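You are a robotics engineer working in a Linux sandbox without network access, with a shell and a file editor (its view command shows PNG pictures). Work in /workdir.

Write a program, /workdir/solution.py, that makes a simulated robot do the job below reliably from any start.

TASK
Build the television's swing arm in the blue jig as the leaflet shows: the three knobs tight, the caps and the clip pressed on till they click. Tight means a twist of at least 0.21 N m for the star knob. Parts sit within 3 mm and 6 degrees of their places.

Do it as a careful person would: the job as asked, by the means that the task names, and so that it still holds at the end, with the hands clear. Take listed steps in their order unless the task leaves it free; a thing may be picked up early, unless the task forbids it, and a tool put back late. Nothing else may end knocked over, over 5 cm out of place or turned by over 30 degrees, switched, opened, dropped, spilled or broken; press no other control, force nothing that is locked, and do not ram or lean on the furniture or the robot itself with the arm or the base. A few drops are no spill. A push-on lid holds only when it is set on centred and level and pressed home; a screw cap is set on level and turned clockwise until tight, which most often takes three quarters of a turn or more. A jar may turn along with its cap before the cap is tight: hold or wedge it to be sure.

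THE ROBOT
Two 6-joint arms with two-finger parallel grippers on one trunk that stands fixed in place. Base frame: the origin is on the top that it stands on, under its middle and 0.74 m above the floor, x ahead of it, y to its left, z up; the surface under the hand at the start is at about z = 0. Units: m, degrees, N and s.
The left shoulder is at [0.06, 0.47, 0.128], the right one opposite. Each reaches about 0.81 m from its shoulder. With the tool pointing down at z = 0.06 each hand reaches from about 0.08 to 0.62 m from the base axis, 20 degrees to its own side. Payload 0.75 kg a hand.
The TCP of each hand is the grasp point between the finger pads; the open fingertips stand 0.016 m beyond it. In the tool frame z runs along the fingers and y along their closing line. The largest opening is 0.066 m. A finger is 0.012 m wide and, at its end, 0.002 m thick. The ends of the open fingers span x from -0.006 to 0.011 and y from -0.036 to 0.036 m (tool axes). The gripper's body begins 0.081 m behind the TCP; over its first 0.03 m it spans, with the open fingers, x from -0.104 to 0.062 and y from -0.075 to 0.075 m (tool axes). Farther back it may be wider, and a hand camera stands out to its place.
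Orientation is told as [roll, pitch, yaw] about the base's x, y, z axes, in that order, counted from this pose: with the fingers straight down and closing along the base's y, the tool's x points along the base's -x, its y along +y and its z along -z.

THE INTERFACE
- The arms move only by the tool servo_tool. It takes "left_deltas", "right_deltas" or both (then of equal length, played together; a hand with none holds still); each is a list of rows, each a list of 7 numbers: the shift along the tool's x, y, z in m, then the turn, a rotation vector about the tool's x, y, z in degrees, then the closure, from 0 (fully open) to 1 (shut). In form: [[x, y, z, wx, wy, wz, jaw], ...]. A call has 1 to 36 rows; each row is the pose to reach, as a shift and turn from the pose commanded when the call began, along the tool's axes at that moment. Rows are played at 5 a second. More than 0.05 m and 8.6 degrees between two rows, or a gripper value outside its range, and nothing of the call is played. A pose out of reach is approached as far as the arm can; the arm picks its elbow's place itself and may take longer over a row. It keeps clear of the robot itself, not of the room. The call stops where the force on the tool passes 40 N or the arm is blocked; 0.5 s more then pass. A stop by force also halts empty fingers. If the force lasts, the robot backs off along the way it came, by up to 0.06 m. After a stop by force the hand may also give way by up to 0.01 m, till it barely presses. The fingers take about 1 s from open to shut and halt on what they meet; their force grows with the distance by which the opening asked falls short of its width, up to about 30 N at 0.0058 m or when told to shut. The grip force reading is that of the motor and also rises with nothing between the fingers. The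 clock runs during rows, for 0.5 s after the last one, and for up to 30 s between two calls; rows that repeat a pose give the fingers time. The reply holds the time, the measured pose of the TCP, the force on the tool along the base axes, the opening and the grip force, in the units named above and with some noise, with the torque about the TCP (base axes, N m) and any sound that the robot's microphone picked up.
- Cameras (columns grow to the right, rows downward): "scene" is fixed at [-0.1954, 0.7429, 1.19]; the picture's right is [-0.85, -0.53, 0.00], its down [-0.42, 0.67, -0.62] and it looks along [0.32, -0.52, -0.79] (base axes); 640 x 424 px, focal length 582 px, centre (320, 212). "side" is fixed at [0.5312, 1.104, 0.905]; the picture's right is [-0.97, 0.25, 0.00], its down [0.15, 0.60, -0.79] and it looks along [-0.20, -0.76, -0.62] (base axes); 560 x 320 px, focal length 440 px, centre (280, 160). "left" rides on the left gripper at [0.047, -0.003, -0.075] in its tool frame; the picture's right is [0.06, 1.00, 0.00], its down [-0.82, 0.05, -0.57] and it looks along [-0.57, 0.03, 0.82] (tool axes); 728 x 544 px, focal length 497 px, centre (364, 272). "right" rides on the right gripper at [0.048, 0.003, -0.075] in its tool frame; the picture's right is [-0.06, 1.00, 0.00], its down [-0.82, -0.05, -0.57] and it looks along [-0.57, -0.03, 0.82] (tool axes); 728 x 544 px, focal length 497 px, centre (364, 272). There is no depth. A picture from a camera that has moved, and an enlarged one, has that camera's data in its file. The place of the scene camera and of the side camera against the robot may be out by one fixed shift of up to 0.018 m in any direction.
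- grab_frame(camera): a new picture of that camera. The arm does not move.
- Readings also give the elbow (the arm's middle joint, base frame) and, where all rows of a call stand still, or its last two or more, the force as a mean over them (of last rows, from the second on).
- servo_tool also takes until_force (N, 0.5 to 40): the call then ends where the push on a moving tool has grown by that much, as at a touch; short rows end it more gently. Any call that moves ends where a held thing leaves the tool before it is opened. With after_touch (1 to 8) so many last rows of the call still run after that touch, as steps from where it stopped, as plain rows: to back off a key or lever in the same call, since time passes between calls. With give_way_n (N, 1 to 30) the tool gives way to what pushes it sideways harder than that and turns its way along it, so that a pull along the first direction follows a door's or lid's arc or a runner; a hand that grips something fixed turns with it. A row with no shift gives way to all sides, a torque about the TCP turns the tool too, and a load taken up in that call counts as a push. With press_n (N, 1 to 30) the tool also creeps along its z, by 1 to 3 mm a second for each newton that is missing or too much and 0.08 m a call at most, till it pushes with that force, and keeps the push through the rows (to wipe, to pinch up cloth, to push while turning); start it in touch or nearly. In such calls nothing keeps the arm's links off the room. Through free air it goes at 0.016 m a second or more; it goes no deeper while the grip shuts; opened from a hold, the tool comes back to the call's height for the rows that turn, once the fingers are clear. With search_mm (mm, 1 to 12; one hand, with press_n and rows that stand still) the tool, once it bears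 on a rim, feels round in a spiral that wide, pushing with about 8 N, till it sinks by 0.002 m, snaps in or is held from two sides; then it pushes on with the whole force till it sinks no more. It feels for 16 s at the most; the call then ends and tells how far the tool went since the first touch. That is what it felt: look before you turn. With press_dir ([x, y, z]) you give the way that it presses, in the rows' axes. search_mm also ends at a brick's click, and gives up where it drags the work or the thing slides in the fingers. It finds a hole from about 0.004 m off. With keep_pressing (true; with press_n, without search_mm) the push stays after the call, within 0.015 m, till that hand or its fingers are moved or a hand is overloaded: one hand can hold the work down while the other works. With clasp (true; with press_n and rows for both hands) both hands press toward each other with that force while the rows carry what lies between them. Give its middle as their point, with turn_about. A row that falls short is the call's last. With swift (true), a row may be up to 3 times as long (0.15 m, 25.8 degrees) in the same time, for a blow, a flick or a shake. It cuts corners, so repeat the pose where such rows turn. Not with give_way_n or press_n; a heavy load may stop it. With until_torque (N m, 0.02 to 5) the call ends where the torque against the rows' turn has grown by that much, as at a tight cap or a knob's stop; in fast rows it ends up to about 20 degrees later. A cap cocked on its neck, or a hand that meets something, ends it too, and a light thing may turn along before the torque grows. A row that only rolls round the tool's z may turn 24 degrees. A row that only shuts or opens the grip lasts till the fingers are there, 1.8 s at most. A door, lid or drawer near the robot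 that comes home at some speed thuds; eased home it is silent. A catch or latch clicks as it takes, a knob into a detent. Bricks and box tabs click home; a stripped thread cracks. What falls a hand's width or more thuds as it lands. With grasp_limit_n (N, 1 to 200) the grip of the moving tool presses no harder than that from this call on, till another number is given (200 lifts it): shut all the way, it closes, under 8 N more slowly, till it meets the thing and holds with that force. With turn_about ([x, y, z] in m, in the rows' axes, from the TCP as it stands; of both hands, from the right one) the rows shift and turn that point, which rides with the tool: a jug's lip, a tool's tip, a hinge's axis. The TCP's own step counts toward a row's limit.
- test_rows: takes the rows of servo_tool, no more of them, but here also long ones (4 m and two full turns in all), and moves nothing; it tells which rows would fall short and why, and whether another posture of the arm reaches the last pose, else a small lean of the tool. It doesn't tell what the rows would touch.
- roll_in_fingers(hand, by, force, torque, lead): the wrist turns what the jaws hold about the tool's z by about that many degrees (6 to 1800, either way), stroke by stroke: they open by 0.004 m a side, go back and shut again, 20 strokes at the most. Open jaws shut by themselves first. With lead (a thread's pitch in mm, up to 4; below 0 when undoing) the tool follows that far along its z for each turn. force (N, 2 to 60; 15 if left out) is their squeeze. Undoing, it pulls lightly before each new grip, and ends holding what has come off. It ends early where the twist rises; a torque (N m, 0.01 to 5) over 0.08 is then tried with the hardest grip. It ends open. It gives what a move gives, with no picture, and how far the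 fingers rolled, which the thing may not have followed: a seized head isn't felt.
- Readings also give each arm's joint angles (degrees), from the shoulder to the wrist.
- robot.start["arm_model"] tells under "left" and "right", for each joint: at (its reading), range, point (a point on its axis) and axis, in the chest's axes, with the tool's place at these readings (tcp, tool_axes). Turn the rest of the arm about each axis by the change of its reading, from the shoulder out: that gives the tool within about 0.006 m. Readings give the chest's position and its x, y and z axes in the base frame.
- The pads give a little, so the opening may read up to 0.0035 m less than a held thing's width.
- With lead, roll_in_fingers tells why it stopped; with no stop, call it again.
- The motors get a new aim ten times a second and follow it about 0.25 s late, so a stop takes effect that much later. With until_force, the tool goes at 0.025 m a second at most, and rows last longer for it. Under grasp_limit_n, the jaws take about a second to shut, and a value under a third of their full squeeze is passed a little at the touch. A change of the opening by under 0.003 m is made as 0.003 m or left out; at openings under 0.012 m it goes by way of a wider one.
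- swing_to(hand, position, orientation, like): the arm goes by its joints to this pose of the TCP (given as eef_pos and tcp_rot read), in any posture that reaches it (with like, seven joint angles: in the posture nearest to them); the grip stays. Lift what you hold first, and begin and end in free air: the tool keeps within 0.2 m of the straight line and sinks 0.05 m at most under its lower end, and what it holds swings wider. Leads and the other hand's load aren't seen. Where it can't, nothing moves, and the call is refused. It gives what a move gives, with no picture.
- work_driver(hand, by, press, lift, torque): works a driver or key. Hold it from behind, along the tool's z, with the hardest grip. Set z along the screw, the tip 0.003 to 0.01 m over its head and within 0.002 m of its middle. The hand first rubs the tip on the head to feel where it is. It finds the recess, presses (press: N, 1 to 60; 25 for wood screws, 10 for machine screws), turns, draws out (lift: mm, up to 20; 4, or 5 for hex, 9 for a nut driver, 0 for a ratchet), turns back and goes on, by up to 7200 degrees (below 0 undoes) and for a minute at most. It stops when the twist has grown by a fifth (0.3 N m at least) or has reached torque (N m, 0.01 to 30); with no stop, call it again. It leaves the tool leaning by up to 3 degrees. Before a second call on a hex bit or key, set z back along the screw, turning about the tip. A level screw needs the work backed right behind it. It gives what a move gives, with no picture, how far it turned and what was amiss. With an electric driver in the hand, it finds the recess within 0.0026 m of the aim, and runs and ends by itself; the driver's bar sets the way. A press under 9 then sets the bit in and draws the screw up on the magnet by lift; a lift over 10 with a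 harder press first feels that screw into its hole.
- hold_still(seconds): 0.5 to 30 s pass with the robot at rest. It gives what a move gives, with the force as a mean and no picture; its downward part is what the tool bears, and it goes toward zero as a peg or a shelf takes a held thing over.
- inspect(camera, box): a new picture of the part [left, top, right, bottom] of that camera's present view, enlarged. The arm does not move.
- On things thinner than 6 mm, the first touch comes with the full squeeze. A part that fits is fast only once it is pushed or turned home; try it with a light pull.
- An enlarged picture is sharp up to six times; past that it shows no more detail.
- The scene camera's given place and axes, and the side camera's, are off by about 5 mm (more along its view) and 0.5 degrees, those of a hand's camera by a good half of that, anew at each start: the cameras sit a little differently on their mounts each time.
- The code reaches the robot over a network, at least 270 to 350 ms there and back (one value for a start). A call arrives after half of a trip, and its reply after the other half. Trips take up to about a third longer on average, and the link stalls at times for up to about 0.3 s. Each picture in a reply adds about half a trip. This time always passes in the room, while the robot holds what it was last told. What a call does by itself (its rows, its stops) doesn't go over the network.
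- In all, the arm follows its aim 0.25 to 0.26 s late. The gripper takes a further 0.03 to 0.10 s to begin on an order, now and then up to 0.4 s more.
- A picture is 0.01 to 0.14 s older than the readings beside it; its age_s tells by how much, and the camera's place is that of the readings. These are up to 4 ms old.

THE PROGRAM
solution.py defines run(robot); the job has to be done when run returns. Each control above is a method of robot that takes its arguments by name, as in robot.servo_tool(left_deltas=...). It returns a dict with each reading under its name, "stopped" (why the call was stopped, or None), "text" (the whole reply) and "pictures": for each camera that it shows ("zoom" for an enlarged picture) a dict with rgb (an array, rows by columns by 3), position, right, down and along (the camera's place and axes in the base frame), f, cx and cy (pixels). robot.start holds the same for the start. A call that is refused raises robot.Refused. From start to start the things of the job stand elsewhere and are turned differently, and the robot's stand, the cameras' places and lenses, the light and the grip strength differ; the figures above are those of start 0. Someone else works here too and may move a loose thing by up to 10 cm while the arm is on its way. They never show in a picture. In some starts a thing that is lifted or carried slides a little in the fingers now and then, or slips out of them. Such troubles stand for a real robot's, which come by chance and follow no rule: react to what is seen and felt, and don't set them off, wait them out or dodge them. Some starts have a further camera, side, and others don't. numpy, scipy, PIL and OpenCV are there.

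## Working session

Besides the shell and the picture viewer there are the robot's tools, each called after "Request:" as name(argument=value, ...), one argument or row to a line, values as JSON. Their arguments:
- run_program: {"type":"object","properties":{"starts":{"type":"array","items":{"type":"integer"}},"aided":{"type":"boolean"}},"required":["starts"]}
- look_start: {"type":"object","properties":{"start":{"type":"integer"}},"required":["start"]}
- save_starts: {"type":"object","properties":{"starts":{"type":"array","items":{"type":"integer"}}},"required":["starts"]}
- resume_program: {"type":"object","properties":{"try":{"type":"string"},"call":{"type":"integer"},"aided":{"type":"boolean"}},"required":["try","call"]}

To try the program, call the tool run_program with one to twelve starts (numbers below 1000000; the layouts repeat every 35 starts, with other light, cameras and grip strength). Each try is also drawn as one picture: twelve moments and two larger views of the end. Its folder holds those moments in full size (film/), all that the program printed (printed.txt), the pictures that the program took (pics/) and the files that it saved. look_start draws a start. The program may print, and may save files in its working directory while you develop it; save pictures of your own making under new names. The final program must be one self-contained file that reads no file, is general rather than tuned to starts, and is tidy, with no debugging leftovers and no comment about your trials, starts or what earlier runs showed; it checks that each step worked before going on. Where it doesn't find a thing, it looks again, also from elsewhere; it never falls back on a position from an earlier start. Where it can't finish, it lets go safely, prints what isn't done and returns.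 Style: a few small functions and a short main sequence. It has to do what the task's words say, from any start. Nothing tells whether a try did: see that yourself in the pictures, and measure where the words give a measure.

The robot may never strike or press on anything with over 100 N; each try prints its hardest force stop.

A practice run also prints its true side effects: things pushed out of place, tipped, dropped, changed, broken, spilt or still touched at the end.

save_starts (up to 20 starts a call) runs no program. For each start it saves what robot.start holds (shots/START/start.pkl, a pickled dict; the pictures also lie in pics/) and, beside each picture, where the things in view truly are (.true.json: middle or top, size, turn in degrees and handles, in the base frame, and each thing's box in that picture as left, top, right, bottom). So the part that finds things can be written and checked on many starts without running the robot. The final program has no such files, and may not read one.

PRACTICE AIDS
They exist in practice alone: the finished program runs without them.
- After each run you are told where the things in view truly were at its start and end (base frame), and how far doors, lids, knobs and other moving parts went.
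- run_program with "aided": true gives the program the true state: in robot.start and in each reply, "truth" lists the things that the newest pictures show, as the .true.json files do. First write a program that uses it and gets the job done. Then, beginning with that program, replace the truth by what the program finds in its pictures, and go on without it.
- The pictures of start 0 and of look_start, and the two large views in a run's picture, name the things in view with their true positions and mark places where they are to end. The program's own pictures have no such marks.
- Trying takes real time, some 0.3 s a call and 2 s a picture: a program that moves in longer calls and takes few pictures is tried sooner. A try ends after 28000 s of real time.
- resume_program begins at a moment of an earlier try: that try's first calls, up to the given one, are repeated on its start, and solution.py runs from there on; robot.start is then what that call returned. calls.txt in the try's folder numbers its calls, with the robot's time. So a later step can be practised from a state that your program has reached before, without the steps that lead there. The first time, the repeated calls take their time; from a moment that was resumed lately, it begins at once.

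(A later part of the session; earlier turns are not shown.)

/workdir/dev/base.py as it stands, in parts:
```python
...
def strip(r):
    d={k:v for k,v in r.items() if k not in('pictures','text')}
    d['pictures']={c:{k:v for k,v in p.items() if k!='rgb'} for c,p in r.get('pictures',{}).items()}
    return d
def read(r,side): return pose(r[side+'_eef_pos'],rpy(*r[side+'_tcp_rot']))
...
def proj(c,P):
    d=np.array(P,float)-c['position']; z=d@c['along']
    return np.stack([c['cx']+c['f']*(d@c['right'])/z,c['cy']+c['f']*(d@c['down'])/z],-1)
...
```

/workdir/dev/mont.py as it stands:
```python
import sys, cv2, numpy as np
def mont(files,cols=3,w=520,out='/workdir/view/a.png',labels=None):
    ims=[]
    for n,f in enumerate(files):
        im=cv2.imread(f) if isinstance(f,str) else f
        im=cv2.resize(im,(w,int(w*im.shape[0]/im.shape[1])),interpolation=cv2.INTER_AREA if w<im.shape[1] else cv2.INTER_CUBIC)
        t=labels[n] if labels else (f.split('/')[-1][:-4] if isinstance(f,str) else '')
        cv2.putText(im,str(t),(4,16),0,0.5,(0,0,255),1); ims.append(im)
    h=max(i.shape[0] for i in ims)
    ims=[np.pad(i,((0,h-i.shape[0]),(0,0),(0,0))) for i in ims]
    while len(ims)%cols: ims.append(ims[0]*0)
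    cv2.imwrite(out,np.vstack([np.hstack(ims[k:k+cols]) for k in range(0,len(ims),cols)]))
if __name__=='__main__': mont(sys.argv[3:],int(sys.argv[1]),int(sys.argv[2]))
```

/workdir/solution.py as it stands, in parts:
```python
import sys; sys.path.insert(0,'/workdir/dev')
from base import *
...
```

View /workdir/view/a.png

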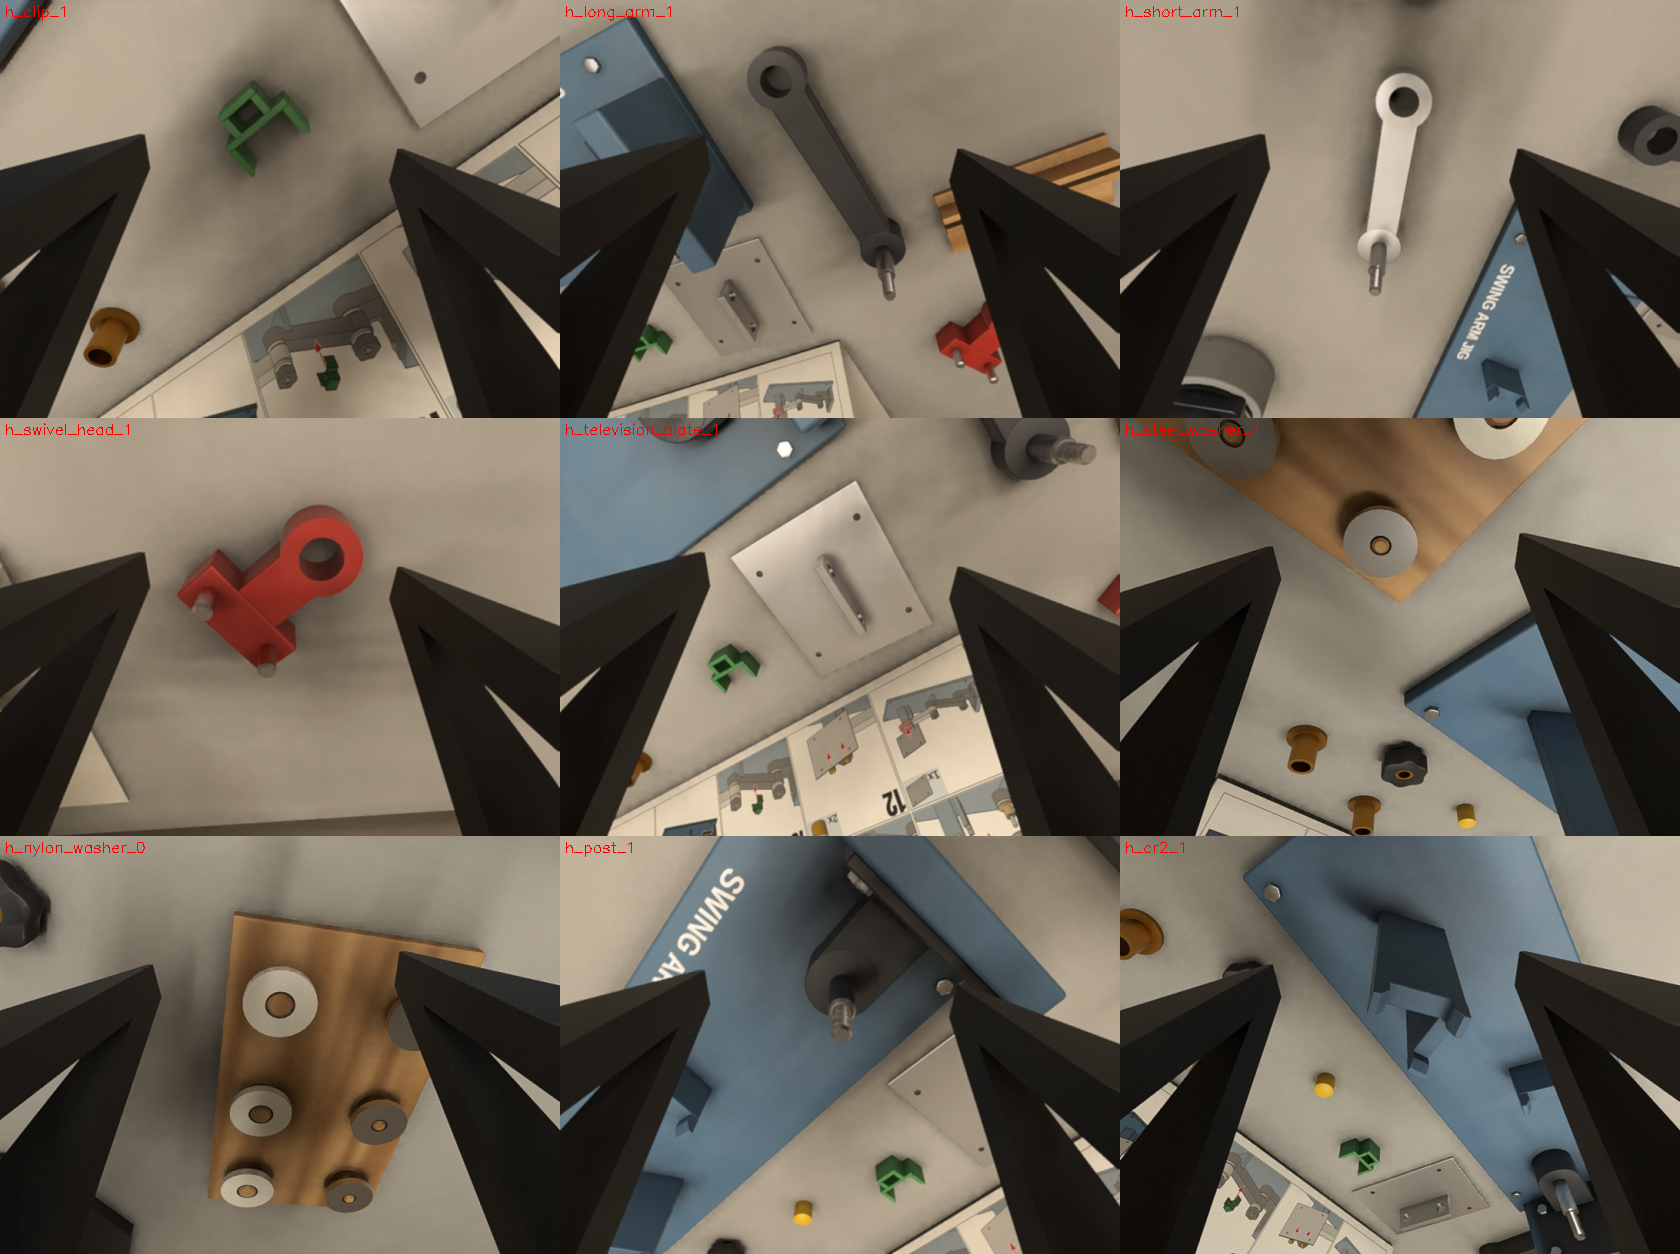

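```bash
mkdir -p /workdir/src && cd /workdir && cat > src/10_geom.py <<'EOF'
"""Builds the television's swing arm in its jig."""
import cv2
import numpy as np
from scipy import ndimage
from scipy.optimize import least_squares
from scipy.spatial.transform import Rotation

MM = 1e-3
UP = np.array([0., 0., 1.])
inv, norm = np.linalg.inv, np.linalg.norm


class Trouble(Exception):
    """A step did not work out."""


# ---------------------------------------------------------------- poses

def shift(x=0., y=0., z=0.):
    pose = np.eye(4)
    pose[:3, 3] = x, y, z
    return pose


def turn(x=0., y=0., z=0.):
    """The pose of a rotation vector in degrees."""
    pose = np.eye(4)
    pose[:3, :3] = cv2.Rodrigues(np.radians([x, y, z], dtype=float))[0]
    return pose


def at(x=0., y=0., z=0., yaw=0.):
    """A level pose, in millimetres and degrees."""
    return shift(x * MM, y * MM, z * MM) @ turn(z=yaw)


def carry(pose, points):
    return points @ pose[:3, :3].T + pose[:3, 3]


def rotation_of(pose):
    return Rotation.from_matrix(pose[:3, :3]).as_rotvec(degrees=True)


def yaw_of(pose):
    return np.degrees(np.arctan2(pose[1, 0], pose[0, 0]))


def nudged(pose, step):
    """The pose shifted (m) and turned about its own origin (degrees), along the base axes."""
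    out = turn(*step[3:]) @ pose
    out[:3, 3] = pose[:3, 3] + step[:3]
    return out


def gap(pose, goal):
    """The step that nudges pose onto goal."""
    return np.r_[goal[:3, 3] - pose[:3, 3], rotation_of(goal @ inv(pose))]


def unit(vectors):
    return vectors / (norm(vectors, axis=-1, keepdims=True) + 1e-12)


def wrapped(angle, period=360.):
    return (angle + period / 2) % period - period / 2


def circle(count):
    angles = (np.arange(count) + .5) * 2 * np.pi / count
    return np.c_[np.cos(angles), np.sin(angles), np.zeros(count)]


EOF
cat > src/20_shape.py <<'EOF'
# ---------------------------------------------------------------- shapes

class Shape:
    """The edges of a thing and the convex solids that hide them. It is drawn up in millimetres."""

    def __init__(self, spacing=2.):
        self.spacing = spacing
        self.edges, self.marks = np.zeros((0, 6)), np.zeros((0, 6))
        self.flanks = np.zeros((0, 7))
        self.solids = []

    def _add(self, points, tangents, frame, drawn):
        rows = np.c_[carry(frame, points * MM), unit(tangents) @ frame[:3, :3].T]
        if drawn:
            self.marks = np.r_[self.marks, rows]
        else:
            self.edges = np.r_[self.edges, rows]

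    def _along(self, a, b):
        count = int(norm(b - a) / self.spacing + .37) + 1
        return a + np.outer((np.arange(count) + .5) / count, b - a), np.tile(b - a, (count, 1))

    def path(self, corners, frame=np.eye(4), drawn=True):
        corners = np.array(corners, float)
        for a, b in zip(corners, corners[1:]):
            self._add(*self._along(a, b), frame, drawn)
        return self

    def ring(self, radius, z, frame=np.eye(4), drawn=True):
        spokes = circle(max(12, int(6.3 * radius / self.spacing)))
        self._add(spokes * radius + UP * z, np.cross(UP, spokes), frame, drawn)
        return self

    def solid(self, outline, low, high, frame=np.eye(4)):
        """An upright body on a convex, counter-clockwise outline."""
        corners = np.array(outline, float)[:, :2]
        sides = np.roll(corners, -1, 0) - corners
        normals = np.r_[unit(np.c_[sides[:, 1], -sides[:, 0], 0 * sides[:, 0]]), [UP, -UP]]
        offsets = np.r_[(normals[:-2, :2] * corners).sum(1), high, -low] * MM
        self.solids.append(np.c_[normals, -offsets] @ inv(frame))
        return self

    def prism(self, outline, low, high, frame=np.eye(4)):
        for z in (low, high):
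            self.path([(*corner, z) for corner in [*outline, outline[0]]], frame, False)
        for corner in outline:
            self.path([(*corner, low), (*corner, high)], frame, False)
        return self.solid(outline, low, high, frame)

    def box(self, x0, x1, y0, y1, low, high, frame=np.eye(4)):
        return self.prism([(x0, y0), (x1, y0), (x1, y1), (x0, y1)], low, high, frame)

    def rod(self, radius, low, high, frame=np.eye(4)):
        centres, axes = self._along(UP * low, UP * high)
        rows = np.c_[carry(frame, centres * MM), unit(axes) @ frame[:3, :3].T, [radius * MM] * len(axes)]
        self.flanks = np.r_[self.flanks, rows]
        self.ring(radius, low, frame, False).ring(radius, high, frame, False)
        return self.solid(circle(20 if radius > 9 else 12) * radius * 1.01, low, high, frame)

    def join(self, other, pose=np.eye(4)):
        for name in ("edges", "marks", "flanks"):
            rows = getattr(other, name)
            rows = np.c_[carry(pose, rows[:, :3]), rows[:, 3:6] @ pose[:3, :3].T, rows[:, 6:]]
            setattr(self, name, np.r_[getattr(self, name), rows])
        self.solids += [planes @ inv(pose) for planes in other.solids]
        return self

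    def _planes(self):
        return np.concatenate(self.solids), np.cumsum([0] + [len(planes) for planes in self.solids[:-1]])

    def distance(self, points):
        """About how far the points lie outside the shape."""
        planes, starts = self._planes()
        return np.maximum.reduceat(points @ planes[:, :3].T + planes[:, 3], starts, -1).min(-1)

    def trimmed(self):
        """Drops the edges that are buried in the shape or flush with its faces."""
        points, tangents = self.edges[:, None, :3], self.edges[:, None, 3:]
        across = unit(np.cross(tangents, [.31, .57, .76]))
        spokes = circle(16) * .7 * MM
        around = points + spokes[:, :1] * across + spokes[:, 1:2] * np.cross(tangents, across)
        inside = (self.distance(around) < 1e-6).sum(1)
        self.edges = self.edges[(abs(inside - 8) > 1) & (inside < 15)]
        return self

    def hides(self, eye, points):
        planes, starts = self._planes()
        room = -(planes[:, :3] @ eye + planes[:, 3] + .25 * MM).astype(np.float32)
        rate = ((points - eye) @ planes[:, :3].T + 1e-12).astype(np.float32)
        share = room / rate
        enter = np.maximum.reduceat(np.where(rate < 0, share, 0), starts, 1)
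        leave = np.minimum.reduceat(np.where(rate > 0, share, 1), starts, 1)
        return (enter < np.minimum(leave, 1)).any(1)

    def outline(self, eye):
        """Points and tangents of all its lines as seen from the eye, hidden or not."""
        centres, axes, radii = self.flanks[:, :3], self.flanks[:, 3:6], self.flanks[:, 6:]
        aside = np.cross(axes, eye - centres)
        lean = np.minimum(radii / (norm(aside, axis=1, keepdims=True) + 1e-9), 1)
        aside = unit(aside)
        middle, half = centres + radii * lean * np.cross(aside, axes), radii * np.sqrt(1 - lean ** 2) * aside
        seen = lean[:, 0] < 1
        rows = np.r_[self.edges, self.marks, np.c_[middle + half, axes][seen], np.c_[middle - half, axes][seen]]
        return rows[:, :3], rows[:, 3:]


EOF
cat > src/30_vision.py <<'EOF'
# ---------------------------------------------------------------- pictures

class View:
    """A picture with the pose of its camera."""

    def __init__(self, picture):
        self.rgb, self.f = picture["rgb"], picture["f"]
        self.centre = np.array([picture["cx"], picture["cy"]]) - .5
        self.pose = shift(*picture["position"])
        axes = np.c_[picture["right"], picture["down"], picture["along"]]
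        self.pose[:3, :3] = Rotation.from_matrix(axes).as_matrix()
        self.tone = np.log(cv2.GaussianBlur(self.rgb.astype(np.float32), (0, 0), .8) + 30)
        self.screens = []

    def project(self, points):
        local = carry(inv(self.pose), points)
        return self.centre + self.f * local[..., :2] / np.maximum(local[..., 2:], 1e-4)

    def ground(self, pixels, height=0.):
        """Where the rays through the pixels meet a level plane."""
        flat = (np.asarray(pixels) - self.centre) / self.f
        rays = flat @ self.pose[:3, :2].T + self.pose[:3, 2]
        return self.pose[:3, 3] + rays * (height - self.pose[2, 3]) / np.minimum(rays[..., 2:], -1e-3)

    def frames(self, points, margin=3):
        pixels = self.project(points)
        return ((pixels > margin) & (pixels < np.array(self.rgb.shape[1::-1]) - 1 - margin)).all(-1)

    def shows(self, points):
        """Which points lie in the picture, and not behind one of the known things that screen it."""
        seen = self.frames(points)
        for shape, pose in self.screens:
            back = inv(pose)
            seen[seen] = ~shape.hides(carry(back, self.pose[:3, 3]), carry(back, points[seen]))
        return seen

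    def lines(self, shape, pose):
        """The shape's lines that show in the picture, in its own frame."""
        eye = carry(inv(pose), self.pose[:3, 3])
        points, tangents = shape.outline(eye)
        seen = self.shows(carry(pose, points))
        seen[seen] = ~shape.hides(eye, points[seen])
        return points[seen], tangents[seen]

    def trace(self, lines, pose):
        """The lines' pixels and the directions across them."""
        points, tangents = lines
        pixels = self.project(carry(pose, points))
        ahead = unit(self.project(carry(pose, points + 1e-4 * tangents)) - pixels)
        return pixels, ahead[:, ::-1] * (1, -1)

    def contrast(self, pixels, normals, reach):
        """The edge strength across each line, from -reach to reach pixels."""
        spots = pixels[:, None] + np.arange(-reach - 1, reach + 2)[:, None] * normals[:, None]
        ahead = (normals[:, ::-1] * (1, -1))[:, None]
        tones = sum(cv2.remap(self.tone, (spots + k * ahead).astype(np.float32), None, cv2.INTER_LINEAR,
                              borderMode=cv2.BORDER_REPLICATE) for k in (-1.5, 0, 1.5))
        return norm(tones[:, 2:] - tones[:, :-2], axis=2) / 6

    def nearest_edges(self, pixels, normals, spread):
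        """For each line the offset to the likeliest edge, and a weight for it."""
        reach = int(2.5 * spread) + 2
        profile = self.contrast(pixels, normals, reach)
        before, peak, after = profile[:, :-2], profile[:, 1:-1], profile[:, 2:]
        offsets = np.arange(1 - reach, reach) + (before - after) / (2 * np.minimum(before + after - 2 * peak, -1e-6))
        strength = peak ** 2 / (peak ** 2 + .035 ** 2) * (.8 + .2 * np.minimum(peak / .2, 1))
        weights = strength * np.exp(-.5 * (offsets / spread) ** 2) * ((peak >= before) & (peak > after))
        best = np.arange(len(pixels)), weights.argmax(1)
        return np.clip(offsets[best], -reach, reach), weights[best]

    def best_slide(self, pixels, normals, reach):
        """The shift in pixels that lays the lines on edges best, and how well it does so."""
        if not hasattr(self, "ridges"):
            small = cv2.resize(self.tone, None, fx=.5, fy=.5, interpolation=cv2.INTER_AREA)
            dx, dy = (cv2.Scharr(small, -1, *order) / 32 for order in ((1, 0), (0, 1)))
            total = (dx ** 2 + dy ** 2).sum(2)
            shares = [((dx * c + dy * s) ** 2).sum(2) / (total + 1e-9) for c, s, _ in circle(16)[:8]]
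            self.ridges = [np.pad(share ** 3 * total / (total + .07 ** 2), 120) for share in shares]
        reach = min(int(reach / 2), 119)
        kinds = (np.arctan2(normals[:, 1], normals[:, 0]) % np.pi / np.pi * 8).astype(int) % 8
        every = len(pixels) // 250 + 1
        corners = np.round((pixels[::every] - .5) / 2).astype(int) + 120 - reach
        score = sum(self.ridges[k][v:v + 2 * reach + 1, u:u + 2 * reach + 1]
                    for k, (u, v) in zip(kinds[::every], corners)) / len(corners)
        _, best, _, spot = cv2.minMaxLoc(score)
        return 2. * (np.array(spot) - reach), best


def slide(view, shape, pose, reach):
    """The pose moved level, by up to about reach, to where the shape's lines meet edges best; with a score."""
    lines = view.lines(shape, pose)
    if len(lines[0]) < 8:
        return pose, 0.
    middle = carry(pose, lines[0].mean(0))
    step, score = view.best_slide(*view.trace(lines, pose), reach * view.f / norm(middle - view.pose[:3, 3]))
    return shift(*(view.ground(view.project(middle) + step, middle[2]) - middle)) @ pose, score


def fit(views, shape, guess, slack, spreads=(4, 3, 2, 1.5, 1, 1), start=None):
    """Lays the shape's lines on the edges in the views. The slack tells how far the guess may be off, as six
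    shifts (mm) and turns (degrees) along the shape's axes. Gives the pose and the share of lines that were met."""
    pose = guess if start is None else start
    scale = np.array(slack) * ([MM] * 3 + [np.pi / 180] * 3)
    score = 0.
    for round_, spread in enumerate(spreads):
        if round_ % 3 == 0:
            sights = [(view, view.lines(shape, pose)) for view in views]
            sights = [sight for sight in sights if len(sight[1][0]) >= 8]
        if not sights:
            return pose, 0.
        terms = [edge_terms(view, lines, pose, spread) for view, lines in sights]
        slopes, offsets, weights = (np.concatenate(column) for column in zip(*terms))
        slopes, score = slopes * scale, weights.mean()
        strayed = gap(np.eye(4), inv(guess) @ pose) / MM ** np.array([1, 1, 1, 0, 0, 0]) / slack
        trust = weights * min(1., 150 / len(weights)) / spread
        step = np.linalg.solve(slopes.T * trust @ slopes + np.eye(6), slopes.T * trust @ offsets - strayed) * scale
        pose = pose @ shift(*step[:3]) @ turn(*np.degrees(step[3:]))
    return pose, score


def edge_terms(view, lines, pose, spread):
    """How each line moves with the pose, how far it lies from its edge, and that edge's weight."""
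    pixels, normals = view.trace(lines, pose)
    relative = inv(view.pose) @ pose
    local = carry(relative, lines[0])
    pull = np.c_[normals, -(normals * local[:, :2]).sum(1) / local[:, 2]] * view.f / local[:, 2:] @ relative[:3, :3]
    return np.c_[pull, np.cross(lines[0], pull)], *view.nearest_edges(pixels, normals, spread)


EOF
cat > dev/lib.py <<'EOF'
import glob, pickle, json, sys, os, time
sys.path.insert(0,'/workdir/dev')
for f in sorted(glob.glob('/workdir/src/*.py')): exec(compile(open(f).read(),f,'exec'))
from mont import mont
np.set_printoptions(suppress=True,linewidth=200,precision=4)
def load(run):
    start,L=pickle.load(open(f'/workdir/runs/{run}/log.pkl','rb')); V={}
    for l in L:
        if l[0] in('snap','zoom'):
            r=l[4] if l[0]=='snap' else l[3]; p=dict(list(r['pictures'].values())[0]); p['rgb']=cv2.imread(f'/workdir/runs/{run}/{l[2]}.png')[...,::-1].copy()
            v=View(p); v.cam=l[1]; v.name=l[2]; v.read=l[3]; v.truth=r.get('truth'); V[l[2]]=v
    return start,V
def draw(view,items,crop=True,size=None,pad=15):
    pts=[view.trace(view.lines(s,T),T)[0] for s,T in items]; allp=np.concatenate(pts); H,W=view.rgb.shape[:2]
    x0,y0,w,h=0,0,W,H
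    if crop and len(allp):
        c=(allp.min(0)+allp.max(0))/2; e=(allp.max(0)-allp.min(0))+2*pad; w=max(e[0],e[1]*4/3); h=w*3/4; x0,y0=c[0]-w/2,c[1]-h/2
    k=(size or 728)/w
    im=cv2.warpAffine(np.ascontiguousarray(view.rgb[...,::-1]),np.array([[k,0,-x0*k],[0,k,-y0*k]]),(int(w*k+.5),int(h*k+.5)),flags=cv2.INTER_CUBIC)
    im=(255*(im/255.)**.7).astype(np.uint8)
    for p,col in zip(pts,[(0,255,0),(255,0,255),(255,255,0),(0,255,255)]*9):
        for u,v in p: cv2.circle(im,(int((u-x0)*k*16),int((v-y0)*k*16)),10,col,-1,cv2.LINE_AA,4)
    return im
def refine(make,par,free,obs,rounds=(3,2,1.5,1,1)):
    """obs: list of [view,pose,slack]; joint fit of shape parameters and per-view poses"""
    from scipy.spatial import cKDTree
    par=dict(par); p0=dict(par); prior=[o[1].copy() for o in obs]; n=len(free)
    for sp in rounds:
        S=make(**par); Sd=[make(**{**par,k:par[k]+.05}) for k in free]
        N=n+6*len(obs); A=np.eye(N); b=np.zeros(N); A[:n,:n]/=4; b[:n]=-np.array([par[k]-p0[k] for k in free])/4; sc=[]
        for i,(v,T,sl) in enumerate(obs):
            ln=v.lines(S,T)
            if len(ln[0])<8: sc.append(0); continue
            J,off,w=edge_terms(v,ln,T,sp); scale=np.array(sl)*([MM]*3+[np.pi/180]*3); Jp=np.zeros((len(off),n)); sc.append(w.mean())
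            for j,D in enumerate(Sd):
                P,t=D.outline(carry(inv(T),v.pose[:3,3])); _,idx=cKDTree(np.c_[P,t*.01]).query(np.c_[ln[0],ln[1]*.01])
                d=P[idx]-ln[0]; tm=unit(t[idx]+ln[1]); d-=tm*(d*tm).sum(1,keepdims=True); d[norm(d,axis=1)>.4*MM]=0
                Jp[:,j]=(J[:,:3]*d).sum(1)/.05
            Jf=np.c_[Jp,J*scale]; ix=np.r_[:n,n+6*i:n+6*i+6]
            A[np.ix_(ix,ix)]+=Jf.T*w@Jf; b[ix]+=Jf.T*w@off
            b[ix[n:]]-=gap(np.eye(4),inv(prior[i])@T)/MM**np.array([1,1,1,0,0,0])/sl
        x=np.linalg.solve(A,b)
        for j,k in enumerate(free): par[k]+=x[j]
        for i,o in enumerate(obs):
            s=x[n+6*i:n+6*i+6]*o[2]; o[1]=o[1]@shift(*s[:3]*MM)@turn(*s[3:])
    print({k:round(float(par[k]),2) for k in free},np.round(sc,2))
    return par
EOF
cat > dev/m1.py <<'EOF'
from lib import *
start,V=load('008_start7')
th={t['name'].replace(' ','_'):t for t in start['truth'][::-1]}
def arm(L,R=17,H=20,w=11,bt=19.5,bb=.5,hole=8.5,rs=6,hs=47,rt=4,ht=70.5):
    s=Shape(2.5).rod(R,0,H).rod(R,0,H,at(L)).box(0,L,-w,w,bb,bt).ring(hole,H).rod(rs,H,hs,at(L)).rod(rt,hs,ht,at(L)); return s.trimmed()
def head(R=17,H=20,w=11,bt=20,hole=8.5,x0=38,x1=58,hw=28,hb=20,sx=48,sy=19,rs=4,ht=39):
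    s=Shape().rod(R,0,H).box(0,x0+2,-w,w,0,bt).ring(hole,H).box(x0,x1,-hw,hw,0,hb)
    for y in(sy,-sy): s.rod(rs,hb,ht,at(sx,y))
    return s.trimmed()
def bush(R=14,f=3,r=8,H=23,hole=6.3): return Shape(1.5).rod(R,0,f).rod(r,f,H).ring(hole,H).trimmed()
def washer(R=16,H=4,hole=6.3): return Shape(1.5).rod(R,0,H).ring(hole,H).trimmed()
import inspect
def defaults(f): return {k:p.default for k,p in inspect.signature(f).parameters.items()}
ims=[]; seen=[]
for n,make,over,off,z in [('long_arm',arm,dict(L=140),-70,0),('short_arm',arm,dict(L=110),-55,0),('swivel_head',head,{},-20.5,0),('flanged_bush',bush,{},0,0),('nylon_washer',washer,{},0,18),('steel_washer',washer,dict(R=15,hole=4.3),0,18)]:
    t=th[n]; T=at(t['centre'][0]*1e3,t['centre'][1]*1e3,z,t['yaw'])@at(off); par={**defaults(make),**over}; S=make(**par); obs=[]
    for k,v in V.items():
        if n in k:
            Z=k[0]=='z'; best=max((fit([v],S,slide(v,S,T@at(-off)@at(z=dz,yaw=y)@at(off),.035)[0],(9,9,1 if Z else 9,)+((.5,)*3 if Z else (3,)*3),(6,4,3,2,1.5,1,1)) for y in(-4,0,4) for dz in((0,) if Z else(-8,0,8,16))),key=lambda x:x[1])
            if best[1]>.3: obs.append([v,best[0],(3,3,.5,.4,.4,1) if Z else (9,9,9,3,3,3)])
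    par=refine(make,par,[k for k in par if k!=('L' if 'arm' in n else 'x1' if 'head' in n else 'R')],obs)
    for v,P,_ in obs:
        if v.name[0]=='z': seen.append((v.cam,T,P,v.pose))
        print('  ',v.name,(gap(T,P)*[1e3,1e3,1e3,1,1,1]).round(1))
    ims+=[draw(v,[(make(**par),P)],size=400) for v,P,_ in (obs[1:3] if off==0 else obs[:2]+obs[3:4])]
mont(ims,4,400); pickle.dump(seen,open('/tmp/seen.pkl','wb'))
EOF
cd dev && time python3 m1.py
```

```text
{'R': 16.8, 'H': 21.24, 'w': 11.52, 'bt': 21.21, 'bb': -0.37, 'hole': 9.07, 'rs': 5.86, 'hs': 48.19, 'rt': 3.76, 'ht': 68.21} [0.84 0.73 0.77 0.82 0.8 ]
   z_long_arm_scene [-7.3 -3.4  0.1  0.4  0.5  0. ]
   z_long_arm_side [-13.   -2.4  -0.6   0.    0.7   0.6]
   h_long_arm_0 [ 6.2 -5.8 -6.8  0.5 -3.4  1.4]
   h_long_arm_1 [ 13.9 -11.2   1.9  -0.9  -3.1   1.1]
   h_long_arm_2 [10.6 -6.  -5.  -0.9 -3.1  1.5]
{'R': 16.86, 'H': 22.07, 'w': 11.09, 'bt': 20.97, 'bb': 4.64, 'hole': 8.91, 'rs': 5.8, 'hs': 49.04, 'rt': 3.74, 'ht': 70.54} [0.7  0.74 0.71 0.75 0.57]
   z_short_arm_scene [-6.6 -3.5 -0.3  0.9  0.1  0.5]
   z_short_arm_side [-12.   -3.   -0.4  -0.1   0.1   0.3]
   h_short_arm_0 [ -3.9 -17.   -5.8  -2.7  -1.    1.3]
   h_short_arm_1 [ -3.1 -27.7   2.   -3.5  -1.7   1.6]
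   h_short_arm_2 [ -2.2 -20.1  -5.2   1.3  -1.9   3. ]
{'R': 16.96, 'H': 21.36, 'w': 11.59, 'bt': 21.39, 'hole': 9.25, 'x0': 36.95, 'hw': 27.77, 'hb': 20.94, 'sx': 46.64, 'sy': 19.16, 'rs': 3.93, 'ht': 36.87} [0.63 0.68 0.63 0.65 0.65]
   z_swivel_head_scene [-6.8 -2.7 -1.1  0.4  0.9  0.6]
   z_swivel_head_side [-13.   -1.1  -1.4  -0.9  -0.   -0.8]
   h_swivel_head_0 [ 0.9 -1.7 -2.3 -0.3 -4.1  1.4]
   h_swivel_head_1 [10.1 -4.4  0.7  0.6 -3.2  1.5]
   h_swivel_head_2 [ 5.7  4.4 -2.1  0.1 -4.   1.2]
{'f': 2.46, 'r': 8.73, 'H': 22.39, 'hole': 6.19} [0.77 0.79 0.78 0.83]
   z_flanged_bush_scene [-5.5 -0.9 -1.1  0.3  0.1  4. ]
   z_flanged_bush_side [-14.4   1.   -0.6   0.3   0.2  -4. ]
   h_flanged_bush_0 [-3.5 -4.5 -3.6 -1.3  2.6 -4. ]
   h_flanged_bush_2 [-2.8 -4.2 -3.  -1.1  2.9  4.1]
{'H': 3.94, 'hole': 6.32} [0.95 0.86 0.94 0.93 0.94]
   z_nylon_washer_scene [-5.4 -1.4 -0.  -0.1 -0.1  4. ]
   z_nylon_washer_side [-11.7  -1.1  -0.6   0.1  -0.    4. ]
   h_nylon_washer_0 [  5.1 -12.3  -3.   -2.8   0.8  -4. ]
   h_nylon_washer_1 [  5.3 -13.2  -5.2  -2.6   0.8   4. ]
   h_nylon_washer_2 [  4.7 -11.6  -3.4  -2.6   0.8   0. ]
{'H': 3.97, 'hole': 4.33} [0.83 0.85 0.72 0.86 0.86]
   z_steel_washer_scene [-5.8 -1.4 -1.1  0.5  0.2  4. ]
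   z_steel_washer_side [-12.6  -0.5  -0.7   0.1   0.2  -4. ]
   h_steel_washer_0 [  2.8 -11.6  -4.5  -2.8   1.    0. ]
   h_steel_washer_1 [  2.5 -11.3  -5.7  -2.7   1.4  -4. ]
   h_steel_washer_2 [  2.1 -10.   -4.4  -1.9   1.3  -4. ]
real	0m7.262s
user	0m5.863s
sys	0m1.116s
```

View /workdir/view/a.png

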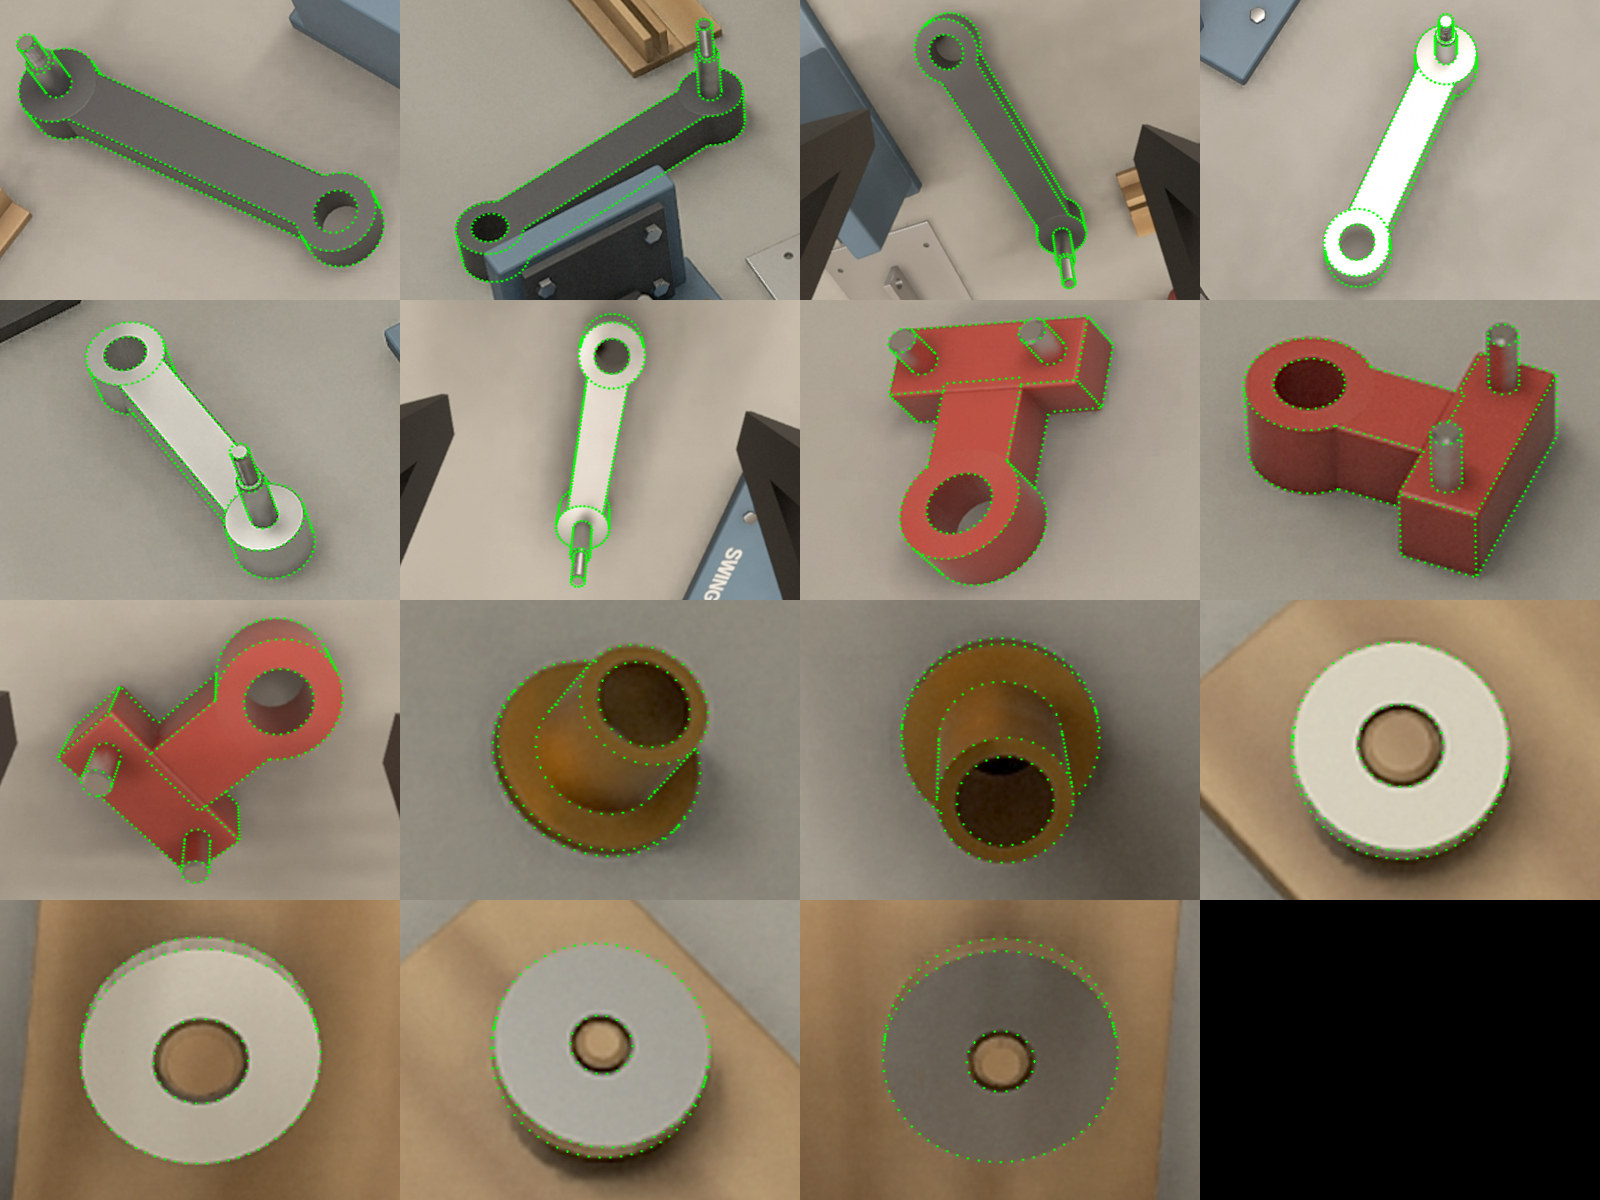

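```bash
cd /workdir
cat > dev/m2.py <<'EOF'
from lib import *
seen=pickle.load(open('/tmp/seen.pkl','rb')); C={}
for cam in('scene','side'):
    S=[s for s in seen if s[0]==cam]; P0=S[0][3]
    def res(x):
        P=nudged(P0,x); r=[x[:3]/.012,x[3:]/.5]
        for _,T,F,_ in S:
            a=carry(inv(P),carry(T,UP*.015)); b=carry(inv(P0),carry(F,UP*.015)); r.append((a[:2]/a[2]-b[:2]/b[2])/.0004)
        return np.concatenate(r)
    o=least_squares(res,np.zeros(6)); print(cam,o.x,np.abs(o.fun[6:]).max()); C[cam]=nudged(P0,o.x)
pickle.dump(C,open('/workdir/dev/cams7.pkl','wb'))
_,V=load('007_start7'); _,W=load('008_start7')
for v in [*V.values(),*W.values()]:
    if v.cam in C: v.pose=C[v.cam]
def tri(*a):
    A=0;b=0
    for v,p in a:
        o=v.pose[:3,3]; d=unit(v.ground(p)-o); M=np.eye(3)-np.outer(d,d); A=A+M; b=b+M@o
    return np.linalg.solve(A,b)*1e3
s0=lambda u,v:(V['z_scene0'],(u/1.25,v/1.25)); s1=lambda u,v:(V['z_scene1'],((u-800)/1.25,v/1.25))
d0=lambda u,v:(V['z_side0'],(u*.7,(v-530)*.7)); d1=lambda u,v:(V['z_side1'],((u-800)*.7,(v-530)*.7))
print(tri(s1(1153,282),d1(1229,769)),tri(s1(1574,474),d1(890,985)),tri(s1(1153,320),d1(1182,748)),tri(s1(1512,486),d1(894,930)))
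print('c1',tri(s0(688,400),d0(193,950)),tri(s0(684,355),d0(187,908)),'c3',tri(s1(1237,413),d1(896,576)))
for a in [s0(575,342),s0(667,418),s0(688,400),d0(299,921),s0(649,74),s0(775,80),d1(897,703),d1(1004,728)]: print(a[0].ground(a[1],.010)*1e3)
mont([V[k].rgb[...,::-1] for k in('z_scene2','z_side2','z_scene3')]+[W[k].rgb[...,::-1] for k in('z_post_scene','z_post_side','z_television_plate_scene')],3,560)
EOF
cd dev && python3 m2.py
```

```text
scene [ 0.0088  0.0073  0.0022 -0.1553  0.1204 -0.1833] 0.7198712285176947
side [ 0.0094  0.0051  0.0096 -0.3487 -0.0121 -0.1336] 0.8799340145100066
[ 343.8804 -118.9381   10.734 ] [ 206.187  -118.7518   11.4485] [ 334.8893 -104.827    14.1367] [ 217.9727 -104.5785   14.3538]
c1 [240.4212  90.9257  12.6793] [240.421   90.7732  38.9203] c3 [265.9468 -35.6179  99.0362]
[278.6717  89.8815  10.    ]
[242.9764  97.6544  10.    ]
[240.8057  89.8043  10.    ]
[276.5686  82.1328  10.    ]
[308.3367   1.5362  10.    ]
[274.4389 -15.3884  10.    ]
[267.0056 -34.81    10.    ]
[291.4263 -63.1656  10.    ]
```

View /workdir/view/a.png

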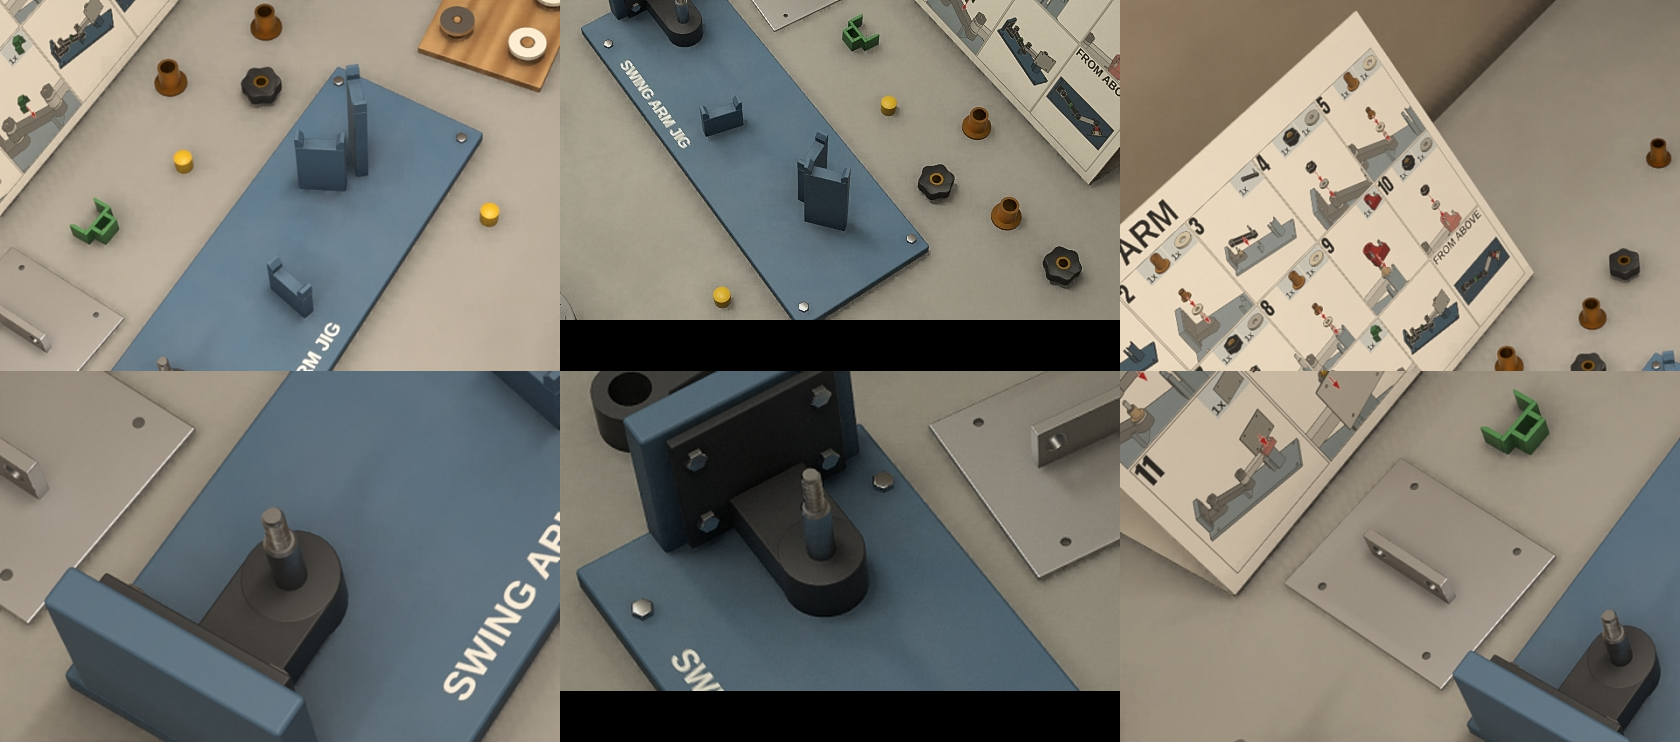

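```bash
cd /workdir/dev && sed -n '1,/return np.linalg.solve(A,b)/p' m2.py > m3.py && cat >> m3.py <<'EOF'
np.set_printoptions(precision=1)
s=lambda u,v:(W['z_post_scene'],(u/.875,(v-371)/.875)); d=lambda u,v:(W['z_post_side'],(u-560,v-371))
p=lambda u,v:(W['z_television_plate_scene'],((u-1120)/.875,(v-371)/.875)); l=lambda u,v:(V['z_scene3'],((u-1120)/.875,v/.875))
g=lambda a,z:a[0].ground(a[1],z*MM)[:2]*1e3
print('tip',tri(s(273,516),d(811,474)),'boss',tri(s(290,578),d(821,550)),'wall',tri(s(303,700),d(637,450)),tri(s(281,730),d(624,431)),'br',tri(s(289,679),d(671,449)))
print('wall',g(s(70,568),74),g(s(45,598),74),'base',g(d(578,571),11),g(s(66,675),11),'bolts',g(d(642,607),14),g(d(883,480),14),'br',g(s(108,573),70))
print('plate',[g(p(*a),2) for a in[(1400,460),(1555,556),(1441,687),(1286,582),(1414,486),(1517,551),(1426,656),(1322,586)]],[g(p(*a),26) for a in[(1364,538),(1370,532),(1453,586),(1447,591)]])
print('leaf',g(p(1234,594),3),g(l(1533,272),3),[g(l(1357,12),z) for z in(200,240,280)])
s0=lambda u,v:(V['z_scene0'],(u/1.25,v/1.25));d0=lambda u,v:(V['z_side0'],(u*.7,(v-530)*.7))
print('clip',tri(s0(40,172),d0(638,604)),tri(s0(103,99),d0(687,661)),tri(s0(129,196),d0(584,658)),tri(s0(163,154),d0(610,682)),tri(s0(83,196),d0(601,625)))
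c=lambda u,v:(W['z_rack_side'],((u-728)/1.3,(v-544)/1.3))
print('rack',[g(c(*a),6) for a in[(842,708),(937,662),(1066,808),(968,855)]],[g(c(*a),22) for a in[(852,670),(876,660),(1003,811),(981,822)]])
mont([W[k].rgb[...,::-1][a:a+150,b:b+200] for k,a,b in(('z_star_knob_side',80,180),('h_star_knob_1',100,270),('z_cap_side',80,180),('h_clip_1',90,245))],4,400)
EOF
python3 m3.py | sed 's/array//g'
```

```text
scene [ 0.0088  0.0073  0.0022 -0.1553  0.1204 -0.1833] 0.7198712285176947
side [ 0.0094  0.0051  0.0096 -0.3487 -0.0121 -0.1336] 0.8799340145100066
tip [288.2 205.2  81.8] boss [288.2 205.7  32.5] wall [239.9 255.   81.6] [240.5 266.9  80.8] br [250.7 250.2  78.1]
wall [339.4 252.7] [340.  265.8] base [206.2 268.7] [343.7 269.3] bolts [218.2 235.5] [335.1 235.1] br [328.8 246.7]
plate [([477.6, 157.2]), ([365.3, 163.5]), ([372.2, 257.1]), ([483.6, 249.5]), ([460.2, 166.7]), ([385.4, 171.4]), ([390.1, 246.7]), ([464.9, 241.6])] [([450.7, 214.2]), ([450.2, 209.7]), ([391.4, 213.5]), ([392.4, 217.5])]
leaf [502.8 269.4] [ 508.5 -151.1] [([ 721.7, -206.6]), ([ 680.6, -169.4]), ([ 639.5, -132.1])]
clip [443.7 121.8  14.6] [442.9  92.1  14.9] [416.3 114.8  12.8] [415.5  99.3  16. ] [428.  122.   14.2]
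rack [([389.2, 511.6]), ([444.1, 512.4]), ([444.3, 393. ]), ([389.7, 393.8])] [([399.5, 515.2]), ([412.6, 514.5]), ([411.1, 394.2]), ([398.9, 394.1])]
```

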